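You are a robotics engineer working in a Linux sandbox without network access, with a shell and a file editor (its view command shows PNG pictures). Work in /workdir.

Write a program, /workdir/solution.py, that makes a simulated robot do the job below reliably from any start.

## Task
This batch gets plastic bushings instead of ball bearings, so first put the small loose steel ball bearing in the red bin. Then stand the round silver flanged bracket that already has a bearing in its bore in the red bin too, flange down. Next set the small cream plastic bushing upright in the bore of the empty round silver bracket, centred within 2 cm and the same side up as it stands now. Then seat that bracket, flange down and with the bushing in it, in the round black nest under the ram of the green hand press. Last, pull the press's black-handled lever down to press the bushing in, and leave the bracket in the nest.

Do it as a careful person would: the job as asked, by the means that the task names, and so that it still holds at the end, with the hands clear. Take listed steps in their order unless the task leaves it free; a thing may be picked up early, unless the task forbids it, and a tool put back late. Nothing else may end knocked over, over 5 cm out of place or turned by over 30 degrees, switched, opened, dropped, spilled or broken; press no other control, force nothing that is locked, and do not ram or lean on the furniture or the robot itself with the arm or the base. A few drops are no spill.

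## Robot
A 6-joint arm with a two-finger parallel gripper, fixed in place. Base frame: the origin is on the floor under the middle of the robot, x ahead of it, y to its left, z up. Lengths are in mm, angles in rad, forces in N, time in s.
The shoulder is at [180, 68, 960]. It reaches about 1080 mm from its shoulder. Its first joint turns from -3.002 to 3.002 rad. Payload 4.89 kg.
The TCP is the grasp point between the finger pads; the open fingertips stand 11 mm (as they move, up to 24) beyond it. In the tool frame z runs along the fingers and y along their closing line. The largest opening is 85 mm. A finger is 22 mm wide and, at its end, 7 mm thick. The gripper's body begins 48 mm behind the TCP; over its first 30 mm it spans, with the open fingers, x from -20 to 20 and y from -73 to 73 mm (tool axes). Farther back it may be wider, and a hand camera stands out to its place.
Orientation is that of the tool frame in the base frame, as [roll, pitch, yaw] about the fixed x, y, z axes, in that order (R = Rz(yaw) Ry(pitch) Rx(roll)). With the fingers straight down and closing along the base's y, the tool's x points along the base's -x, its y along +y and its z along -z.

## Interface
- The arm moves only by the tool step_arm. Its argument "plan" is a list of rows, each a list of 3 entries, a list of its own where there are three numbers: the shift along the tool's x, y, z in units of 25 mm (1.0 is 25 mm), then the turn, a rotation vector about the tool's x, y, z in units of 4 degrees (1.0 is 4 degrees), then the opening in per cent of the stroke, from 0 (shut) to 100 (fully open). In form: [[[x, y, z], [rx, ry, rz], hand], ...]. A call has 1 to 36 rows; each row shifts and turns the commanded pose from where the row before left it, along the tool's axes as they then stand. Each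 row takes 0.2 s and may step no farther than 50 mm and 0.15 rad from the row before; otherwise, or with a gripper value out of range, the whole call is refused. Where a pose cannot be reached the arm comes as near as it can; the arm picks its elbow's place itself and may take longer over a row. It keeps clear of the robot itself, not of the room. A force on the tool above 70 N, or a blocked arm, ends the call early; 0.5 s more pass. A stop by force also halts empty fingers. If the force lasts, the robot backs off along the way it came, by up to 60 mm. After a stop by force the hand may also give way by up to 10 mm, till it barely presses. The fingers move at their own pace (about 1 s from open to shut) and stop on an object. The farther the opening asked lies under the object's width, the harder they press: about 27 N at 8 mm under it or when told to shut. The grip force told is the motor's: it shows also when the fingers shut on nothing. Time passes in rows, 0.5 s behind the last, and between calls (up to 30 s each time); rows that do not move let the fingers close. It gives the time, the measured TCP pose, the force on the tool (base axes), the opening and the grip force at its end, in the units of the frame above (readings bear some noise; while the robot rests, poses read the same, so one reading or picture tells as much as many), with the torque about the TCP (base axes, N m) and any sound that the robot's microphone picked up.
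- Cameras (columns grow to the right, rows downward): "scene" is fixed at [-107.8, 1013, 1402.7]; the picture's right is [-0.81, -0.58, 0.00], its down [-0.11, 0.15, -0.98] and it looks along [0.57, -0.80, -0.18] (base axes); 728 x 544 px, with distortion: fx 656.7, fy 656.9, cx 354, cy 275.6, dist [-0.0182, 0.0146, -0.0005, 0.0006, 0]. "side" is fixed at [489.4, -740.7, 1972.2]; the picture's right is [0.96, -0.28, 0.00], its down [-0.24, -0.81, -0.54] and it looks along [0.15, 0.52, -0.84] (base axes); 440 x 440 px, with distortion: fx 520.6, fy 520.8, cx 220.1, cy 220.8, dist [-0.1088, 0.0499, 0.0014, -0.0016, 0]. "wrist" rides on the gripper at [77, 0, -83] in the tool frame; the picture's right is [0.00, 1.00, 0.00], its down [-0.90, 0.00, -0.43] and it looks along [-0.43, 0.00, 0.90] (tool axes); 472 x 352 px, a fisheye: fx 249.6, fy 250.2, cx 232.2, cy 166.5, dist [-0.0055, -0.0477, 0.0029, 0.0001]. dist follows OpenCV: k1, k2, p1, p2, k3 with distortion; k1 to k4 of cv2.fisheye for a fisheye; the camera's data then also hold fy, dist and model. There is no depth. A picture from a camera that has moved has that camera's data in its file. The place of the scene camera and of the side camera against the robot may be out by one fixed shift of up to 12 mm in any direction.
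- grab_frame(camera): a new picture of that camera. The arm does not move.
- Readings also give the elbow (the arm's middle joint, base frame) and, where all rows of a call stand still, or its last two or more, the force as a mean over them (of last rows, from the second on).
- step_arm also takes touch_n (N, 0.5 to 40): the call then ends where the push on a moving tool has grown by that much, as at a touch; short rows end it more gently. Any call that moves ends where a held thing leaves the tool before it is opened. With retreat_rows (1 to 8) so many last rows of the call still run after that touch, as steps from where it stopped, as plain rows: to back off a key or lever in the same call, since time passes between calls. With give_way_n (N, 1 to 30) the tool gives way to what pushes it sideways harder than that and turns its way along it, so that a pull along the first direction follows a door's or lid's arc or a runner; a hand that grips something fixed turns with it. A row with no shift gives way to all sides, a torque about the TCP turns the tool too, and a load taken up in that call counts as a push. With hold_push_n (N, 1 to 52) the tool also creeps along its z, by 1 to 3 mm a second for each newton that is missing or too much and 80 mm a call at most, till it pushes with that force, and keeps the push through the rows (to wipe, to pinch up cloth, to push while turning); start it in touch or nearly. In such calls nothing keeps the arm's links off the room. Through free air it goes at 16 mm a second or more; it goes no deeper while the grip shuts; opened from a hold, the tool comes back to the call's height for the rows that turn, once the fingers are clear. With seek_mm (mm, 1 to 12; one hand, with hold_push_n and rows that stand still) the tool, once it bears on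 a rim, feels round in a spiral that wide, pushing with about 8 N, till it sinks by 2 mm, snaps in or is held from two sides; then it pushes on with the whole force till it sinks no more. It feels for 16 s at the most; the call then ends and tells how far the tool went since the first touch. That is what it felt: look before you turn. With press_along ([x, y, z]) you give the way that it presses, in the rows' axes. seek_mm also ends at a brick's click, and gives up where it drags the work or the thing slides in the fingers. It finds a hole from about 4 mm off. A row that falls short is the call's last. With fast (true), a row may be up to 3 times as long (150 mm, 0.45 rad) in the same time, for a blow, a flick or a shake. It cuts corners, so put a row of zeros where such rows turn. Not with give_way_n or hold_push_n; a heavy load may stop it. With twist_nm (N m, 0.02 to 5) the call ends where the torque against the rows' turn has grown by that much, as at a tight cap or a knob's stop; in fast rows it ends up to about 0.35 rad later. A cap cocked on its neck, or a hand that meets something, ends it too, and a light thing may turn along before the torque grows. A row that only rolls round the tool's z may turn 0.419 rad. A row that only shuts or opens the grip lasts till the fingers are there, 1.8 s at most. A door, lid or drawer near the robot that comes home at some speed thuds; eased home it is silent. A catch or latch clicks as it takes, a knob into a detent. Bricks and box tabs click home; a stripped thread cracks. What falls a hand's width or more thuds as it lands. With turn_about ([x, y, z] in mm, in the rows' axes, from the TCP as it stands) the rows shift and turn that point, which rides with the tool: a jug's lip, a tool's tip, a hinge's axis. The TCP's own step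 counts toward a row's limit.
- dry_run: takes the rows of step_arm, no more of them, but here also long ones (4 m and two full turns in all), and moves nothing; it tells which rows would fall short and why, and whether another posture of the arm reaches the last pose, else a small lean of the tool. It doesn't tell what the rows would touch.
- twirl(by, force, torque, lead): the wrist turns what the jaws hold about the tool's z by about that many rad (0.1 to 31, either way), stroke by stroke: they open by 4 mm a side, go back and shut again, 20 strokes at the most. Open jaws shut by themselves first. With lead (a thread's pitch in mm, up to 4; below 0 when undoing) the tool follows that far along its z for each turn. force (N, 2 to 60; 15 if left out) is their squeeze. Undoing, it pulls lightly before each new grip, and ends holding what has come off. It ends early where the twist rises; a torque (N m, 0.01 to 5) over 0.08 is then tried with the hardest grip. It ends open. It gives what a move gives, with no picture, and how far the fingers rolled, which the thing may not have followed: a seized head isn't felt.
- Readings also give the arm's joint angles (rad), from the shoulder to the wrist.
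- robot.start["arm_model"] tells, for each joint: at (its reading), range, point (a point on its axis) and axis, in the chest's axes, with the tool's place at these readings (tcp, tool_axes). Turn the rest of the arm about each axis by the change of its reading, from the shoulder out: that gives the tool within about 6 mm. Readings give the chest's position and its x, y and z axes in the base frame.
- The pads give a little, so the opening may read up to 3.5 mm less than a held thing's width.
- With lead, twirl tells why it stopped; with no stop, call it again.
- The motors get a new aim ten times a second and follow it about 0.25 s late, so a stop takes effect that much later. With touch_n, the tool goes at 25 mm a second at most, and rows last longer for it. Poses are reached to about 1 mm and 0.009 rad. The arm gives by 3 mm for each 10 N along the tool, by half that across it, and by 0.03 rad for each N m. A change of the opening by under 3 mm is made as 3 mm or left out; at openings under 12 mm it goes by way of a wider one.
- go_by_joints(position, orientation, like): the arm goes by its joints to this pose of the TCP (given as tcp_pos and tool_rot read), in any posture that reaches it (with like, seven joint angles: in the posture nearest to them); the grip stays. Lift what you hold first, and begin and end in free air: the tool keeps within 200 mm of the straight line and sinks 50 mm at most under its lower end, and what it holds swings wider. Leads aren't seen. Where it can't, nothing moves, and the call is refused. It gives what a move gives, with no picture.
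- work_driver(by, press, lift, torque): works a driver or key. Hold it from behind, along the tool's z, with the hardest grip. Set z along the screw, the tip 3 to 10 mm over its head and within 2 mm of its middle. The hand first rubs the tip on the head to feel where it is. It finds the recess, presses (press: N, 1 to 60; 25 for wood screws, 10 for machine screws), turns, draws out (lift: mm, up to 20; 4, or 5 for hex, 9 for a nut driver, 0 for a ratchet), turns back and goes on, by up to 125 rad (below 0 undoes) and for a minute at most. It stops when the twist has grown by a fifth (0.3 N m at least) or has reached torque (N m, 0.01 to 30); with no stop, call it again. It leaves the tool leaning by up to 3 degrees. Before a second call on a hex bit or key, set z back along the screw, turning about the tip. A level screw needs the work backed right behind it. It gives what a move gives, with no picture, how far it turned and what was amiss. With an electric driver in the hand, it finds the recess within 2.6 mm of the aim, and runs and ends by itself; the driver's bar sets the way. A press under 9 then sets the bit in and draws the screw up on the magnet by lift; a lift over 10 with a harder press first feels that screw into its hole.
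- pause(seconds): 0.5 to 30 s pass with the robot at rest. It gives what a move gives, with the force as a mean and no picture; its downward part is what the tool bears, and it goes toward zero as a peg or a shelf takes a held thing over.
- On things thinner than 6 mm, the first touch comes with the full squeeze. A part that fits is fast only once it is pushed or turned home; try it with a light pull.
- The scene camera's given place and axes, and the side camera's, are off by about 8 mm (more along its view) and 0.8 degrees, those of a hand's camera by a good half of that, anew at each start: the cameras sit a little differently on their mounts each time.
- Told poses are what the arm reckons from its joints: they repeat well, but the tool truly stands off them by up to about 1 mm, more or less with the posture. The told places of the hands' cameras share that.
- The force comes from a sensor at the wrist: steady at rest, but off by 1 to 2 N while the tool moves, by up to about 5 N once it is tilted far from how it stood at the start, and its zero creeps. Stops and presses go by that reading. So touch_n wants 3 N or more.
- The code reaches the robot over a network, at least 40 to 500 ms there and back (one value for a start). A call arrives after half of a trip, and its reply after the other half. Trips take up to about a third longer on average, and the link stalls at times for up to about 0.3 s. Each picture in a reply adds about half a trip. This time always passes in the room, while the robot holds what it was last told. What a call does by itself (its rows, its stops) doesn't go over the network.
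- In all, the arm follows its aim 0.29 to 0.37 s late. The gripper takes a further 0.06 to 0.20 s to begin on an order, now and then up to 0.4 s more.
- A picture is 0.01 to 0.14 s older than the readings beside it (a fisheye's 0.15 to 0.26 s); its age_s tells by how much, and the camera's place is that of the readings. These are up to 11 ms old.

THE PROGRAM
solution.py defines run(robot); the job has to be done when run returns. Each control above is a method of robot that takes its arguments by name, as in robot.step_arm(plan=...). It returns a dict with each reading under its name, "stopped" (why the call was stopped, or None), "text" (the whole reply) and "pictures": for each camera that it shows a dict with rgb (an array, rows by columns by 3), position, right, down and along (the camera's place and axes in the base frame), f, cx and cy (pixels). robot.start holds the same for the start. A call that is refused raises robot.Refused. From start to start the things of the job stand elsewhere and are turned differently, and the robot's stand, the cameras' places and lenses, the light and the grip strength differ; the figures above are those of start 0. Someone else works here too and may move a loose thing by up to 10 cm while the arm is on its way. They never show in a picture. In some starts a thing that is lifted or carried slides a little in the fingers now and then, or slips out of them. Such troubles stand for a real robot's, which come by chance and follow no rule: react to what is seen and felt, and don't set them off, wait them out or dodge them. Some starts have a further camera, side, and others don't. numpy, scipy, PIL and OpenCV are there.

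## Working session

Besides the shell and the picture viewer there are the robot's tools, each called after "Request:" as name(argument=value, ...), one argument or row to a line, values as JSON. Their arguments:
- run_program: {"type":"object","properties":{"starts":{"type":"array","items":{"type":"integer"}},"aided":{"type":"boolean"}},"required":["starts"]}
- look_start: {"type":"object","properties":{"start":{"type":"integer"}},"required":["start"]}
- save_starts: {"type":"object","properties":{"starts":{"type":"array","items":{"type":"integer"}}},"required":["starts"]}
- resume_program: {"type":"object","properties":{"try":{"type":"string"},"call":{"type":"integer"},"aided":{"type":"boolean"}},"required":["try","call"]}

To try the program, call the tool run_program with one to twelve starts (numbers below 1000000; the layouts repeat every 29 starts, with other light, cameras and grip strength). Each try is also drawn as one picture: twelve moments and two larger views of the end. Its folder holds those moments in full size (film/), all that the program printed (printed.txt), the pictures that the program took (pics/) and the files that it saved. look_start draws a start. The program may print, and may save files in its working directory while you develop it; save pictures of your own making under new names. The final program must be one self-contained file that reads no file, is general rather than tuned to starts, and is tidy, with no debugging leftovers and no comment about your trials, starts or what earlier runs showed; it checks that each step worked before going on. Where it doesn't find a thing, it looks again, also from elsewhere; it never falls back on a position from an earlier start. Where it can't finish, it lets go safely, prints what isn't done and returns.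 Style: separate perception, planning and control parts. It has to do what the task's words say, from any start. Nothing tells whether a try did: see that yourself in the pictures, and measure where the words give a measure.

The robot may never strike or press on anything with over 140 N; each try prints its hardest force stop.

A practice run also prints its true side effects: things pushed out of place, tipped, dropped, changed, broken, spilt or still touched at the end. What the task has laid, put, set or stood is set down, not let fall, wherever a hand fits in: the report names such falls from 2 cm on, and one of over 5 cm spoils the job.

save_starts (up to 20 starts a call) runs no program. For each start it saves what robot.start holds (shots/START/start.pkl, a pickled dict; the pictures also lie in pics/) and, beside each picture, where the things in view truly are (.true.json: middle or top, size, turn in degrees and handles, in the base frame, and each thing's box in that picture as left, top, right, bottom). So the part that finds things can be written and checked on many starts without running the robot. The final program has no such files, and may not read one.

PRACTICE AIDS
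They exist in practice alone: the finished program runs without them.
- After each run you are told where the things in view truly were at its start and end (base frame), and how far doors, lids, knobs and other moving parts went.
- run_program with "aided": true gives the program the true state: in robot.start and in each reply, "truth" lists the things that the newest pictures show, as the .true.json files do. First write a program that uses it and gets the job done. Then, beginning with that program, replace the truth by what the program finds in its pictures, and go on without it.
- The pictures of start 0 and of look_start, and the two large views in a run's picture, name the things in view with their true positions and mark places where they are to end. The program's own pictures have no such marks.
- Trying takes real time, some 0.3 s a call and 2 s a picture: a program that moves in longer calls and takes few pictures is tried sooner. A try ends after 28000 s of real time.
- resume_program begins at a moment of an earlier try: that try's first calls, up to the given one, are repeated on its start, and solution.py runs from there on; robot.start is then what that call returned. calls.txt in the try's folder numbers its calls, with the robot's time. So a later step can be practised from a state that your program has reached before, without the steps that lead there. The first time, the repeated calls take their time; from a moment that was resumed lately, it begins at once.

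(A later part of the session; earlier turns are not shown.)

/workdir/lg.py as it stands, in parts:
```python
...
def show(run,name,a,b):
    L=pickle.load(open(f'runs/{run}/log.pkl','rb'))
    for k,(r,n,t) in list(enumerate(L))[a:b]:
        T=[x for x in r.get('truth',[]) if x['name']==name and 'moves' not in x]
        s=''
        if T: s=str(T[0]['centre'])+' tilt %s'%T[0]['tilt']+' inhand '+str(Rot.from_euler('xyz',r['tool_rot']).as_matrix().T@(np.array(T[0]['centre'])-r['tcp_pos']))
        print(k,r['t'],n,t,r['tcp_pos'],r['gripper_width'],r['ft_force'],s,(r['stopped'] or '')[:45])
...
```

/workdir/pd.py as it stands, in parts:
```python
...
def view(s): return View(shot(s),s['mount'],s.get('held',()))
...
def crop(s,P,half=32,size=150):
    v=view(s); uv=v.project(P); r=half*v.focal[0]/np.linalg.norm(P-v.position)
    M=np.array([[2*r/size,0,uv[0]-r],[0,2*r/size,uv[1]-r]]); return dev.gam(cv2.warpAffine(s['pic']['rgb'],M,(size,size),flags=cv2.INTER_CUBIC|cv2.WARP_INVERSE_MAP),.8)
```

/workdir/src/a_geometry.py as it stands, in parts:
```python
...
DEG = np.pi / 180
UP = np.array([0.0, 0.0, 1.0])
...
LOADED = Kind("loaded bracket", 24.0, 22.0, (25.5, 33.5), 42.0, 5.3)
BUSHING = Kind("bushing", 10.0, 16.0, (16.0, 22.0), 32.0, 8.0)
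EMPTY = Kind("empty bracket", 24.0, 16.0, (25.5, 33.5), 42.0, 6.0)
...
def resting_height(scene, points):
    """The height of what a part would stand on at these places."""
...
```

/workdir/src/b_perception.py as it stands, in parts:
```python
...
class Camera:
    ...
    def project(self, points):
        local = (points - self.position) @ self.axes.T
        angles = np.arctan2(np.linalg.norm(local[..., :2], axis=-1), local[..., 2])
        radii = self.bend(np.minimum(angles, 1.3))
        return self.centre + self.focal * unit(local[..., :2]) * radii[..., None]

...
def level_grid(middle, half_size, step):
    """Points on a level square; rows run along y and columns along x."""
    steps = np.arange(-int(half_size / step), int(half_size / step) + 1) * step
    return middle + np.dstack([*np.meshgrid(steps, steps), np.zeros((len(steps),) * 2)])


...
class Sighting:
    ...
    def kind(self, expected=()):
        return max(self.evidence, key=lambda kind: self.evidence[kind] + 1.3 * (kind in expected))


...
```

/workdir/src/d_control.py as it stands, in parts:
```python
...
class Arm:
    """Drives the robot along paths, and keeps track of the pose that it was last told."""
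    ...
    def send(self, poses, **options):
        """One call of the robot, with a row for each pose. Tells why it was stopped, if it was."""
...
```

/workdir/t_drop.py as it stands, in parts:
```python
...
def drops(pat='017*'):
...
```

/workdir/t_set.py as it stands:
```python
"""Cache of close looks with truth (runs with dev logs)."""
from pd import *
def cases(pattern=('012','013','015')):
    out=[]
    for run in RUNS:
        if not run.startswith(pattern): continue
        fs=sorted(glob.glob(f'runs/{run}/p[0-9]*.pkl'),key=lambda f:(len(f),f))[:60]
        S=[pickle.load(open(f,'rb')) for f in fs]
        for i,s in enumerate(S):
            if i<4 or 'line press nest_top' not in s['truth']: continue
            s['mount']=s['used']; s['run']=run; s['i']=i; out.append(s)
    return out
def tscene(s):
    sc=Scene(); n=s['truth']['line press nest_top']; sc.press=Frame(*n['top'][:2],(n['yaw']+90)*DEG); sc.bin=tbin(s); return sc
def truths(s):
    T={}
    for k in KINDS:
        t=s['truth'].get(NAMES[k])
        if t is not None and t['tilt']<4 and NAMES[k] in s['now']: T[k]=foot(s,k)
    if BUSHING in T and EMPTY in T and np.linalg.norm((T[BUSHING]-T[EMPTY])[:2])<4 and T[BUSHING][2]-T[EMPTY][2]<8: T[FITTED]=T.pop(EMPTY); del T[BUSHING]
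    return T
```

View /workdir/v/a.png

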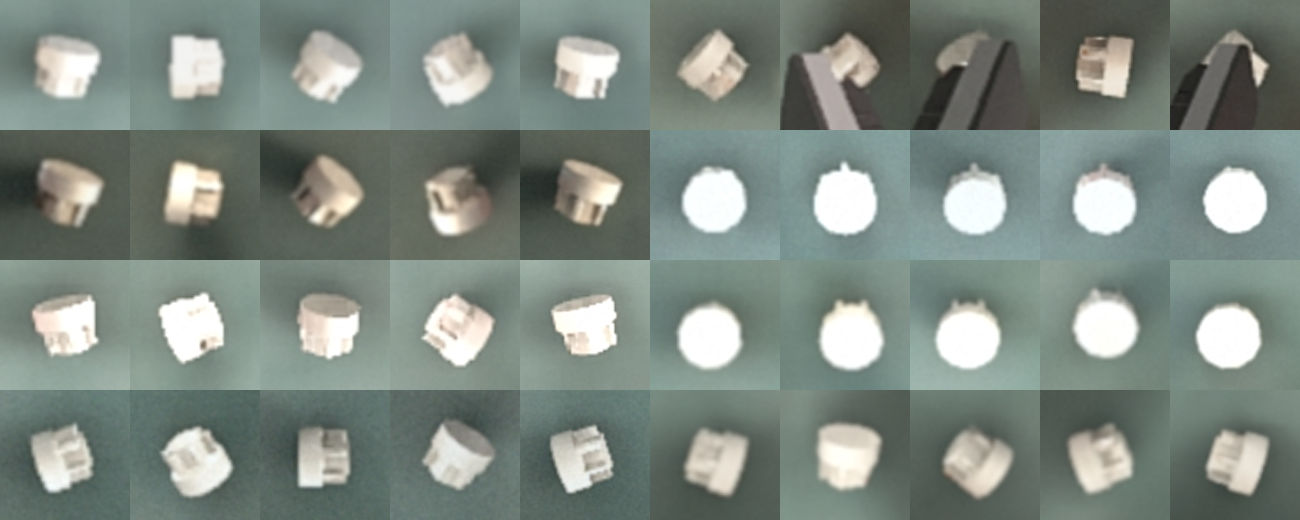

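View /workdir/v/b.png

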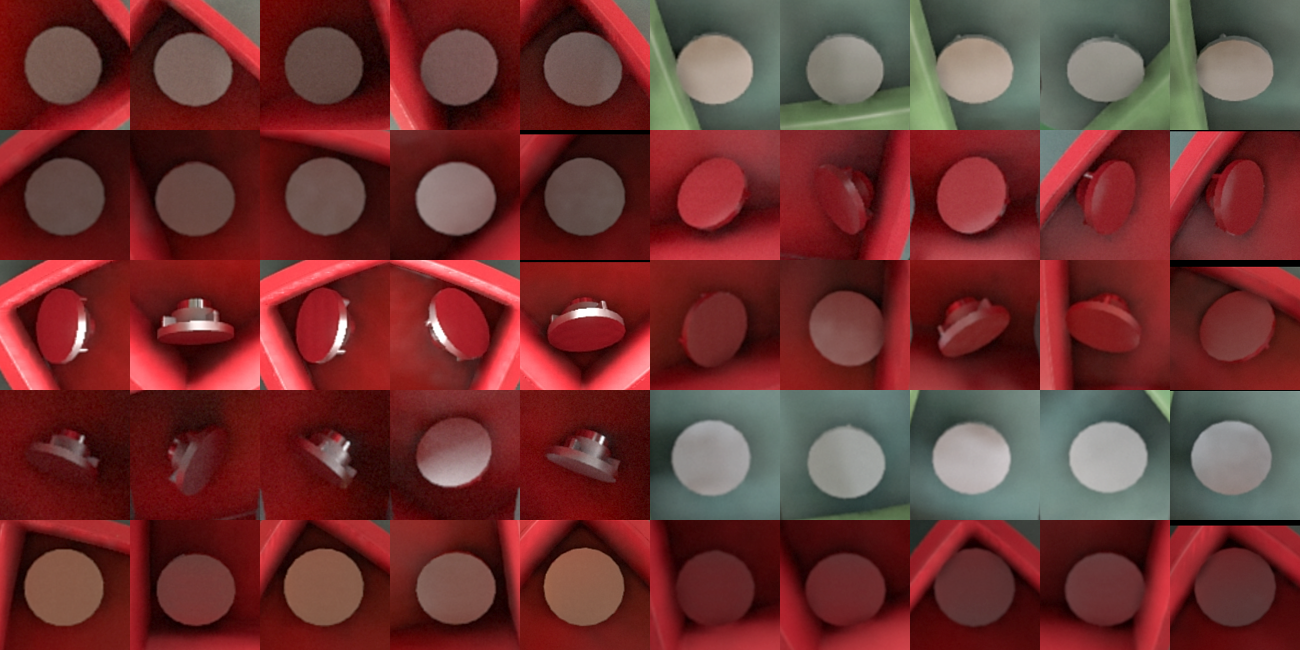

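```bash
cd /workdir
cat > tl.py <<'E'
PROFILES = {BUSHING: ((10.2, 0, 6), (8.7, 6, 16)), EMPTY: ((24, 0, 4), (14.7, 4, 16), (11, 16, 16)),
            LOADED: ((24, 0, 4), (14.7, 4, 16), (11, 16, 22))}
LEANS = {BUSHING: (0, 45, 90, 180), EMPTY: (0, 12, 24, 36, 50, 100, 112, 125, 140, 160, 180)}
LEANS[LOADED] = LEANS[EMPTY]
W_IN = 0.6

def resting_poses(kind):
    turns = [(bearing, lean) for lean in LEANS[kind]
             for bearing in np.linspace(0, 360, 1 + int(23.5 * np.sin(lean * DEG) ** 0.7+.5) if 0<lean<180 else 1, endpoint=False)]
    axes = Rotation.from_euler("ZY", turns, degrees=True).as_matrix()
    angles = np.arange(32) * np.pi / 16
    ring = np.column_stack([np.cos(angles), np.sin(angles), np.zeros(32)])
    rims = np.array([[ring * radius + height * UP for height in ends] for radius, *ends in PROFILES[kind]])
    rims = np.einsum("aij,cepj->acepi", axes, rims)
    feet = -rims[..., 2].min((1, 2, 3))[:, None] * UP
    return axes[:, :, 2], feet, rims + feet[:, None, None, None]

def outline(rims, axis, eye, level, step, half):
    flat = (eye + (rims - eye) * (level - eye[2]) / (rims[..., 2:] - eye[2]))[..., :2]
    pixels = np.round((flat / step + half) * 16).astype(np.int32)
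    facing = int(axis @ (eye - rims[0].mean((0, 1))) > 0)
    drawing, whole = np.zeros((2, 2 * half + 1, 2 * half + 1), np.uint8)
    for index, ends in list(enumerate(pixels))[::2 * facing - 1]:
        hull = cv2.convexHull(ends.reshape(-1, 2))
        cv2.fillConvexPoly(whole, hull, 255, cv2.LINE_AA, 4)
        cv2.fillConvexPoly(drawing, hull, 127, cv2.LINE_AA, 4)
        cv2.fillConvexPoly(drawing, cv2.convexHull(ends[facing]), 254, cv2.LINE_AA, 4)
    out = 0
    for im, w in ((whole/255., 1 - W_IN), (drawing/127., W_IN)):
        gy, gx = np.gradient(cv2.GaussianBlur(im, (0, 0), 0.8))
        g = gx + 1j * gy
        out = out + w * g ** 2 / (np.abs(g) + 1e-6) * np.minimum(1, 0.35/(np.abs(g)+1e-6))
    return out, whole/255., drawing

def lie_scores(view, kind, middle, reach, lifts=(0,)):
    axes, feet, rims = resting_poses(kind)
    step = max(kind.radius / 24, 0.6)
    half = int(1.9 * kind.radius / step); level = 0.6 * kind.radius
    out = []
    for lift in lifts:
        grid = level_grid(middle + (level + lift) * UP, reach + half * step + 1, step)
        light, edges, clear = view.edges(grid, step)
        n = len(grid) - 2 * half
        sc = np.zeros((len(axes), n, n), np.float32)
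        E = np.dstack([edges.real, edges.imag]).astype(np.float32)
        for i in range(len(axes)):
            T, whole, _ = outline(rims[i], axes[i], view.position - middle - lift * UP, level, step, half)
            sc[i] = cv2.matchTemplate(E, np.dstack([T.real, T.imag]).astype(np.float32), cv2.TM_CCORR) / np.sqrt(np.abs(T).sum() * 2 * np.pi * kind.radius / step)
        out.append(sc)
    return np.array(out), axes, feet, grid[half:-half, half:-half] * [1, 1, 0] + middle[2] * UP
E
cat > t_lie.py <<'E'
from t_drop import *
import pd
exec(open('tl.py').read())
def evaluate(c,views,lifts=(0,),show=None):
    k=c['kind']; s0=c['S'][0]; sc=tscene(s0); P=np.array(c['t']['centre'],float); mid=P*[1,1,0]+resting_height(sc,P)*UP+[3,-2,0]
    V=[view(c['S'][i]) for i in views if i<len(c['S'])]
    R=[lie_scores(v,k,mid,18,lifts) for v in V]; S=np.mean([r[0] for r in R],0); _,axes,feet,grid=R[0]
    l,a,y,x=np.unravel_index(S.argmax(),S.shape); lean=np.degrees(np.arccos(axes[:,2])).round(); best=S.max((0,2,3))
    foot=grid[y,x]+feet[a]+lifts[l]*UP; cen=foot+axes[a]*8
    groups={'up':lean<1,'down':lean>179,'lean':(lean>1)&(lean<60),'side':(lean>60)&(lean<179)}
    opp=axes@axes[a]<0.3
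    print(c['run'][9:],k.label[:5],'true',c['t']['tilt'],'got',lean[a],'brg',round(np.degrees(np.arctan2(axes[a,1],axes[a,0]))),'lift',lifts[l],'err',(cen-P).round(),'score %.2f'%S.max(),{g:round(float(best[m].max()),2) for g,m in groups.items()},'far %.2f'%best[opp].max(),'single',[round(float(r[0].max()),2) for r in R])
    if show is not None:
        rims=resting_poses(k)[2][a]+grid[y,x]+lifts[l]*UP; row=[]
        for i,v in zip(views,V):
            half=22 if k is BUSHING else 42; im=np.ascontiguousarray(crop(c['S'][i],P,half,130)); uv=v.project(P); r=half*v.focal[0]/np.linalg.norm(P-v.position)
            for q in (v.project(rims[0].reshape(-1,3))-uv+r)*65/r: im[int(np.clip(q[1],0,129)),int(np.clip(q[0],0,129))]=(0,0,255) if k is BUSHING else (255,255,0)
            row.append(im)
        show.append(np.hstack(row+[row[0]*0]*(len(views)-len(row))))
if __name__=='__main__':
    D=drops(); show=[]; t=time.time()
    for c in sorted(D,key=lambda c:c['kind'].label):
        if c['run']=='017_start138' and c['kind'] is BUSHING: continue
        evaluate(c,(1,2,3),(0,),show)
    print(time.time()-t)
    while len(show)%3: show.append(show[0]*0)
    h=len(show)//3; cv2.imwrite('v/a.png',np.hstack([np.vstack(show[i*h:(i+1)*h]) for i in range(3)])[:,:,::-1])
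E
python t_lie.py
```

```text
134 bushi true 90 got 90.0 brg -14 lift 0 err [-0.  0.  1.] score 0.76 {'up': 0.63, 'down': 0.64, 'lean': 0.59, 'side': 0.76} far 0.64 single [0.89, 0.71, 0.8]
135 bushi true 90 got 90.0 brg -14 lift 0 err [-1.  1.  1.] score 0.64 {'up': 0.55, 'down': 0.55, 'lean': 0.46, 'side': 0.64} far 0.55 single [0.76, 0.67, 0.65]
136 bushi true 90 got 90.0 brg 14 lift 0 err [-1.  1.  1.] score 0.69 {'up': 0.61, 'down': 0.52, 'lean': 0.48, 'side': 0.69} far 0.61 single [0.74, 0.67, 0.72]
137 bushi true 90 got 90.0 brg 115 lift 0 err [-0. -0.  1.] score 0.61 {'up': 0.5, 'down': 0.52, 'lean': 0.5, 'side': 0.61} far 0.52 single [0.77, 0.65, 0.61]
139 bushi true 180 got 180.0 brg 0 lift 0 err [0. 0. 0.] score 0.84 {'up': 0.68, 'down': 0.84, 'lean': 0.56, 'side': 0.43} far 0.68 single [0.84, 0.85, 0.85]
140 bushi true 180 got 180.0 brg 0 lift 0 err [2. 0. 0.] score 0.93 {'up': 0.7, 'down': 0.93, 'lean': 0.62, 'side': 0.48} far 0.70 single [0.95, 0.95, 0.98]
142 bushi true 90 got 180.0 brg 0 lift 0 err [ 1.  1. -1.] score 0.68 {'up': 0.66, 'down': 0.68, 'lean': 0.58, 'side': 0.66} far 0.66 single [0.84, 0.78, 0.7]
130 empty true 0 got 0.0 brg 0 lift 0 err [ 0. -1.  0.] score 0.61 {'up': 0.61, 'down': 0.31, 'lean': 0.58, 'side': 0.29} far 0.31 single [0.69, 0.67, 0.67]
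131 empty true 0 got 0.0 brg 0 lift 0 err [ 0. -1.  0.] score 0.58 {'up': 0.58, 'down': 0.32, 'lean': 0.55, 'side': 0.28} far 0.32 single [0.58, 0.64, 0.67]
134 empty true 0 got 0.0 brg 0 lift 0 err [ 1. -1.  0.] score 0.57 {'up': 0.57, 'down': 0.28, 'lean': 0.55, 'side': 0.32} far 0.32 single [0.6, 0.59, 0.68]
135 empty true 0 got 0.0 brg 0 lift 0 err [0. 0. 0.] score 0.58 {'up': 0.58, 'down': 0.39, 'lean': 0.51, 'side': 0.35} far 0.39 single [0.56, 0.57, 0.62]
136 empty true 0 got 0.0 brg 0 lift 0 err [0. 0. 0.] score 0.57 {'up': 0.57, 'down': 0.28, 'lean': 0.52, 'side': 0.28} far 0.28 single [0.58, 0.64, 0.63]
137 empty true 0 got 0.0 brg 0 lift 0 err [1. 0. 0.] score 0.48 {'up': 0.48, 'down': 0.3, 'lean': 0.44, 'side': 0.32} far 0.32 single [0.47, 0.52, 0.56]
138 empty true 180 got 180.0 brg 0 lift 0 err [ 0. -1.  0.] score 0.75 {'up': 0.33, 'down': 0.75, 'lean': 0.52, 'side': 0.53} far 0.52 single [0.75, 0.79, 0.75]
139 empty true 0 got 0.0 brg 0 lift 0 err [0. 0. 0.] score 0.54 {'up': 0.54, 'down': 0.22, 'lean': 0.46, 'side': 0.28} far 0.28 single [0.53, 0.63, 0.62]
140 empty true 180 got 180.0 brg 0 lift 0 err [ 2. -2.  0.] score 0.77 {'up': 0.32, 'down': 0.77, 'lean': 0.53, 'side': 0.57} far 0.53 single [0.82, 0.83, 0.8]
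142 empty true 0 got 0.0 brg 0 lift 0 err [1. 0. 0.] score 0.66 {'up': 0.66, 'down': 0.41, 'lean': 0.63, 'side': 0.4} far 0.41 single [0.71, 0.71, 0.75]
130 loade true 0 got 0.0 brg 0 lift 0 err [-1.  0.  0.] score 0.55 {'up': 0.55, 'down': 0.19, 'lean': 0.5, 'side': 0.26} far 0.26 single [0.58, 0.57, 0.61]
131 loade true 164 got 160.0 brg 180 lift 0 err [ 1.  0. -0.] score 0.70 {'up': 0.25, 'down': 0.6, 'lean': 0.41, 'side': 0.7} far 0.41 single [0.75, 0.71, 0.72]
133 loade true 180 got 180.0 brg 0 lift 0 err [0. 0. 0.] score 0.81 {'up': 0.29, 'down': 0.81, 'lean': 0.48, 'side': 0.74} far 0.48 single [0.81, 0.85, 0.87]
136 loade true 124 got 125.0 brg -103 lift 0 err [ -2. -10.   0.] score 0.50 {'up': 0.37, 'down': 0.45, 'lean': 0.43, 'side': 0.5} far 0.49 single [0.4, 0.57, 0.66]
137 loade true 124 got 125.0 brg 154 lift 0 err [ 1. -1.  0.] score 0.35 {'up': 0.16, 'down': 0.25, 'lean': 0.24, 'side': 0.35} far 0.24 single [0.28, 0.21, 0.65]
138 loade true 180 got 180.0 brg 0 lift 0 err [ 0. -1.  0.] score 0.75 {'up': 0.27, 'down': 0.75, 'lean': 0.46, 'side': 0.68} far 0.46 single [0.74, 0.82, 0.8]
139 loade true 124 got 125.0 brg 86 lift 0 err [-1. -0.  0.] score 0.53 {'up': 0.23, 'down': 0.28, 'lean': 0.39, 'side': 0.53} far 0.39 single [0.35, 0.76, 0.48]
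140 loade true 141 got 140.0 brg -60 lift 0 err [ 3. -0. -0.] score 0.55 {'up': 0.26, 'down': 0.39, 'lean': 0.37, 'side': 0.55} far 0.37 single [0.74, 0.48, 0.51]
142 loade true 180 got 180.0 brg 0 lift 0 err [0. 0. 0.] score 0.68 {'up': 0.31, 'down': 0.68, 'lean': 0.44, 'side': 0.63} far 0.44 single [0.68, 0.76, 0.72]
21.373276233673096
```

View /workdir/v/a.png

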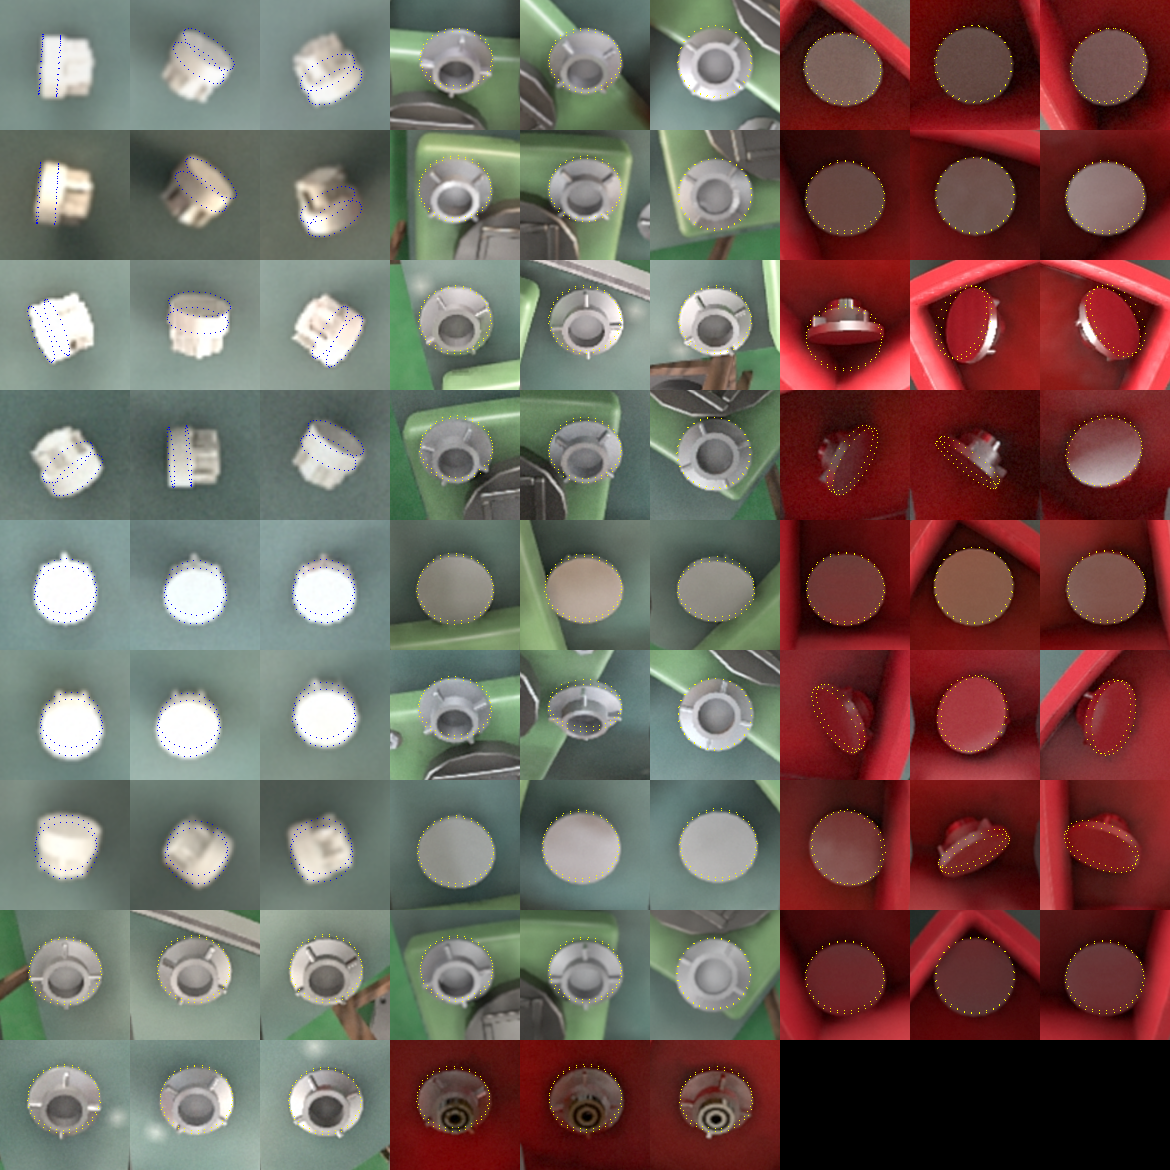

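```bash
cd /workdir; ls; wc -l src/*; cat build.sh; cat src/a_geometry.py
```

```text
S.npy
build.sh
cal_1.npy
cal_11.npy
cal_19.npy
cal_29.npy
cal_6.npy
cal_8.npy
cals.pkl
dev.py
ed.py
explib.py
fing.py
fing2.py
lg.py
mont.py
pd.py
pics
pm.py
probe.py
replay.py
runs
sfm.py
shots
slips.py
solution.py
src
src_bak1
src_bak2
src_bak3
start0
stats.py
summ.py
t_bin.py
t_bins.py
t_cal.py
t_cls.py
t_drop.py
t_eval.py
t_feat.py
t_feat2.py
t_feat3.py
t_feat4.py
t_feat5.py
t_feat6.py
t_feat7.py
t_lever.py
t_lie.py
t_near.py
t_ov.py
t_parts.py
t_plan.py
t_press.py
t_rep.py
t_rings.py
t_set.py
t_show.py
t_tmp.py
t_top.py
tl.py
tp.py
v
v1.py
wm.py
  249 src/a_geometry.py
  511 src/b_perception.py
   33 src/b_stub.py
  463 src/c_planning.py
  518 src/d_control.py
   48 src/z_dev.py
   32 src/z_drop.py
    4 src/z_stub.py
 1858 total
#!/bin/bash
# build.sh stub | dev | final
cd /workdir/src
case $1 in
 stub) F="a_geometry.py b_stub.py c_planning.py d_control.py z_stub.py";;
 dev) F="a_geometry.py b_perception.py c_planning.py d_control.py z_dev.py";;
 *) F="a_geometry.py b_perception.py c_planning.py d_control.py";;
esac
python - $F <<'P'
import sys
open('../solution.py','w').write('\n\n\n'.join(open(f).read().strip('\n') for f in sys.argv[1:])+'\n')
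P
cd ..; python -c "import solution" && wc -l solution.py
"""Change a hand press station over from ball bearings to plastic bushings.

The loose bearing and the loaded bracket go in the red bin, the bushing goes in the empty
bracket, that bracket goes in the press's nest, and the lever is pulled.

The file has four parts: shapes, perception, planning and control. Lengths are in mm and angles
in rad, in the robot's base frame. The press's own frame has its origin on the floor under the
nest, its first axis pointing into the bench and its second axis to the left.
"""
from dataclasses import dataclass, field
from itertools import product

import cv2
import numpy as np
from scipy.optimize import least_squares
from scipy.spatial.transform import Rotation


class Trouble(Exception):
    """A step cannot go on as planned."""
    attempts_used = 1


class NotFound(Trouble):
    """A thing has been looked for everywhere."""
    attempts_used = 4


class OutOfReach(Trouble):
    """The arm has no free way to a place."""


class Blocked(Trouble):
    """The arm was stopped on its way."""


class Undone(Trouble):
    """What the step before has done no longer holds."""


# ======================================================================================
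# Shapes
# ======================================================================================

DEG = np.pi / 180
UP = np.array([0.0, 0.0, 1.0])

STROKE = 85.0

BENCH_Z = 750.0
BENCH_DEPTH = (-90.0, 280.0)
BENCH_LENGTH = (-480.0, 915.0)
RAIL_FOOT = (-90.0, 630.0)     # depth and height of the lower edge of the bench's front rail
PRESS_BASE_Z = 785.0
NEST_Z, NEST_RADIUS, NEST_RIM = 800.0, 48.0, 6.0
LEVER_PIVOT = np.array([30.0, -55.0, 1100.0])
LEVER_LEAN, LEVER_TRAVEL = 10 * DEG, 100 * DEG
HANDLE_REACH, HANDLE_RADIUS = 236.0, 14.0
BIN_OUTER, BIN_BODY, BIN_INNER = np.array([[106.0, 76.0], [100.0, 70.0], [95.0, 65.0]])
BIN_FLOOR_Z, BIN_RIM_Z = 754.0, 825.0
TAPE_RADIUS, TAPE_HOLE, TAPE_TOP_Z = 52.0, 38.0, 846.0
BOSS_HEIGHT, BORE_FLOOR = 16.0, 4.0

# Fixed things in the press's frame: spans along its three axes, and the corner radius.
PRESS_BLOCKS = [
    ((-80, 160), (-80, 80), (BENCH_Z, PRESS_BASE_Z), 5),      # base
    ((-70, -54), (-70, -54), (PRESS_BASE_Z, 795), 8),         # bolt
    ((-70, -54), (54, 70), (PRESS_BASE_Z, 795), 8),           # bolt
    ((-48, 48), (-48, 48), (PRESS_BASE_Z, NEST_Z), 48),       # nest
    ((78, 134), (-28, 28), (PRESS_BASE_Z, 842), 28),          # collar
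    ((87, 125), (-19, 19), (842, 1216), 19),                  # column
    ((-11, 11), (-11, 11), (855, 1196), 11),                  # ram
    ((-32, 152), (-34, 34), (1050, 1152), 5),                 # head
    ((8, 52), (-70, -30), (1078, 1122), 0),                   # lever hub
]
LEVER_BLOCKS = [
    ((22, 58), (-62, -48), (1100, 1210), 0),
    ((40, 76), (-62, -48), (1210, 1300), 0),
    ((50, 98), (-70, -40), (1300, 1406), 0),
]
SHELF_BLOCKS = [
    ((115, 900), (-460, 765), (1248, 1288), 0),               # board
    ((115, 900), (700, 765), (1198, 1250), 0),                # side beam
    ((115, 900), (-460, -395), (1198, 1250), 0),              # side beam
    ((180, 900), (-450, 740), (1288, 1490), 0),               # instruments
    ((156, 210), (660, 715), (BENCH_Z, 1250), 0),             # leg
    ((156, 210), (-410, -355), (BENCH_Z, 1250), 0),           # leg
    ((345, 900), (-900, 1400), (BENCH_Z, 800), 0),            # goods on the conveyor
]


@dataclass(frozen=True)
class Kind:
    """A kind of loose part, and how the fingers take it."""
    label: str
    radius: float
    height: float
    widths: tuple        # the range of openings that mean it is held
    opening: float       # opening of the fingers around it
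    tip_height: float    # height of the fingertips over its foot


BEARING = Kind("ball bearing", 11.0, 8.0, (18.5, 24.0), 34.0, 2.0)
LOADED = Kind("loaded bracket", 24.0, 22.0, (25.5, 33.5), 42.0, 5.3)
BUSHING = Kind("bushing", 10.0, 16.0, (16.0, 22.0), 32.0, 8.0)
EMPTY = Kind("empty bracket", 24.0, 16.0, (25.5, 33.5), 42.0, 6.0)
FITTED = Kind("bracket with the bushing", 24.0, 20.0, (25.5, 33.5), 42.0, 5.5)
KINDS = (BEARING, LOADED, BUSHING, EMPTY)


def unit(vectors):
    return vectors / np.maximum(np.linalg.norm(vectors, axis=-1, keepdims=True), 1e-9)


def wrap(angle):
    return (angle + np.pi) % (2 * np.pi) - np.pi


def turn_z(angle):
    return Rotation.from_rotvec(angle * UP).as_matrix()


@dataclass
class Frame:
    """A place and a turn on the floor plan; heights are those of the base frame."""
    x: float
    y: float
    yaw: float

    @property
    def origin(self):
        return np.array([self.x, self.y, 0.0])

    def to_base(self, points):
        return np.asarray(points, float) @ turn_z(self.yaw).T + self.origin

    def to_local(self, points):
        return (np.asarray(points, float) - self.origin) @ turn_z(self.yaw)


@dataclass
class Scene:
    """What is known of the work place. Parts are kept as the middle of their foot."""
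    press: Frame = None
    bin: Frame = None
    tape: Frame = None
    parts: dict = field(default_factory=dict)


def over_bench(press, points, margins=(0, 0)):
    """Whether points lie over the bench, with its depth widened at the front and the back."""
    u, v, _ = np.moveaxis(press.to_local(points), -1, 0)
    return ((u > BENCH_DEPTH[0] - margins[0]) & (u < BENCH_DEPTH[1] + margins[1])
            & (v > BENCH_LENGTH[0]) & (v < BENCH_LENGTH[1]))


def in_bin(scene, points):
    if not scene.bin:
        return np.zeros(np.shape(points)[:-1], bool)
    return (np.abs(scene.bin.to_local(points)[..., :2]) < BIN_INNER).all(-1)


def resting_height(scene, points):
    """The height of what a part would stand on at these places."""
    u, v, _ = np.moveaxis(scene.press.to_local(points), -1, 0)
    (front, back), (_, side), *_ = PRESS_BLOCKS[0]
    on_base = (u > front) & (u < back) & (np.abs(v) < side)
    return np.select([np.hypot(u, v) < NEST_RADIUS, on_base, in_bin(scene, points)],
                     [NEST_Z, PRESS_BASE_Z, BIN_FLOOR_Z], BENCH_Z)


def fingertip_reach(opening):
    """How far the fingertips stand beyond the TCP; the fingers swing on parallel links."""
    return np.sqrt(57.15 ** 2 - (opening / 2 - 5.7) ** 2) - 33.25


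def hand_spheres(opening):
    """Spheres [x, y, z, radius] that fill the hand, in the tool's frame."""
    gap, tip = opening / 2, fingertip_reach(opening)
    side = [(x, gap + 3.5, tip - back, 3.5)
            for x in (-8, -2.7, 2.7, 8) for back in (3.2, 8, 14, 20, 27, 34)]
    side += [(0, gap + 6.5, tip - back, 7) for back in (14, 22, 31)]
    knuckle = np.linspace((gap + 7.5, tip - 47), (12.7, -82), 4)
    side += [(x, y, z, 8) for x in (-12, 0, 12) for y, z in knuckle]
    link = np.linspace((gap + 26, tip - 50), (55 + 0.11 * opening, -66 - 0.3 * opening), 6)
    side += [(x, y, z, 7.5) for x in (-7, 7) for y, z in [*link, (gap + 17, tip - 48)]]
    side += [(0, 16, -63, 16), (0, 28, -82, 16), (-45, 8, -97, 12), (-45, 8, -116, 12),
             (83, 5, -102, 20), (25, 10, -108, 12), (10, 25, -108, 12), (-10, 25, -108, 12)]
    middle = [(55, 0, -120, 12)] + [(0, 0, z, 40) for z in (-125, -150, -175, -200)]
    return np.vstack([side, np.array(side) * [1, -1, 1, 1], middle])


def placed_blocks(frame, blocks):
    """Upright blocks as rows of [middle, half sizes, corner radius, yaw]."""
    rows = []
    for *spans, corner in blocks:
        spans = np.array(spans, float)
        rows.append([*frame.to_base(spans.mean(1)), *np.ptp(spans, axis=1) / 2, corner, frame.yaw])
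    return rows


def post(place, radius, bottom, top):
    return [place[0], place[1], (bottom + top) / 2, radius, radius, (top - bottom) / 2, radius, 0]


def obstacles(scene, without=(), lever=True):
    """Everything that stands on or over the bench, but for the parts named."""
    rows = placed_blocks(scene.press, PRESS_BLOCKS + SHELF_BLOCKS + LEVER_BLOCKS * lever)
    if scene.bin:
        (long, wide), (inner_long, inner_wide) = BIN_OUTER, BIN_INNER
        height = (BENCH_Z, BIN_RIM_Z)
        rows += placed_blocks(scene.bin, [
            ((-long, long), (inner_wide, wide), height, 0),
            ((-long, long), (-wide, -inner_wide), height, 0),
            ((inner_long, long), (-wide, wide), height, 0),
            ((-long, -inner_long), (-wide, wide), height, 0)])
    if scene.tape:
        rows.append(post(scene.tape.origin, TAPE_RADIUS + 3, BENCH_Z, TAPE_TOP_Z))
    for kind, foot in scene.parts.items():
        if kind not in without:
            rows.append(post(foot, kind.radius, foot[2], foot[2] + min(kind.height, 8)))
            rows.append(post(foot, min(kind.radius, 16), foot[2], foot[2] + kind.height))
    return np.array(rows)


def bin_leeway(scene):
    """The room that the bin could take up, were it pushed aside."""
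    long, wide = BIN_OUTER + 100
    return placed_blocks(scene.bin, [((-long, long), (-wide, wide), (BENCH_Z, BIN_RIM_Z), 100)])


def distance_to_blocks(centres, radii, blocks, horizon=60.0):
    """The least gap between each set of spheres and the blocks, counted up to a horizon."""
    gaps = np.full(centres.shape[:2], horizon)
    for x, y, z, half_x, half_y, half_z, corner, yaw in blocks:
        over = np.abs(centres[..., 2] - z) - half_z
        near = over - radii < gaps
        cos, sin = np.cos(yaw), np.sin(yaw)
        dx, dy, over = centres[..., 0][near] - x, centres[..., 1][near] - y, over[near]
        along = np.abs(cos * dx + sin * dy) - half_x + corner
        across = np.abs(cos * dy - sin * dx) - half_y + corner
        beside = (np.hypot(np.maximum(along, 0), np.maximum(across, 0))
                  + np.minimum(np.maximum(along, across), 0) - corner)
        gap = (np.hypot(np.maximum(beside, 0), np.maximum(over, 0))
               + np.minimum(np.maximum(beside, over), 0))
        gaps[near] = np.minimum(gaps[near], gap - np.broadcast_to(radii, near.shape)[near])
    return gaps.min(1)
```

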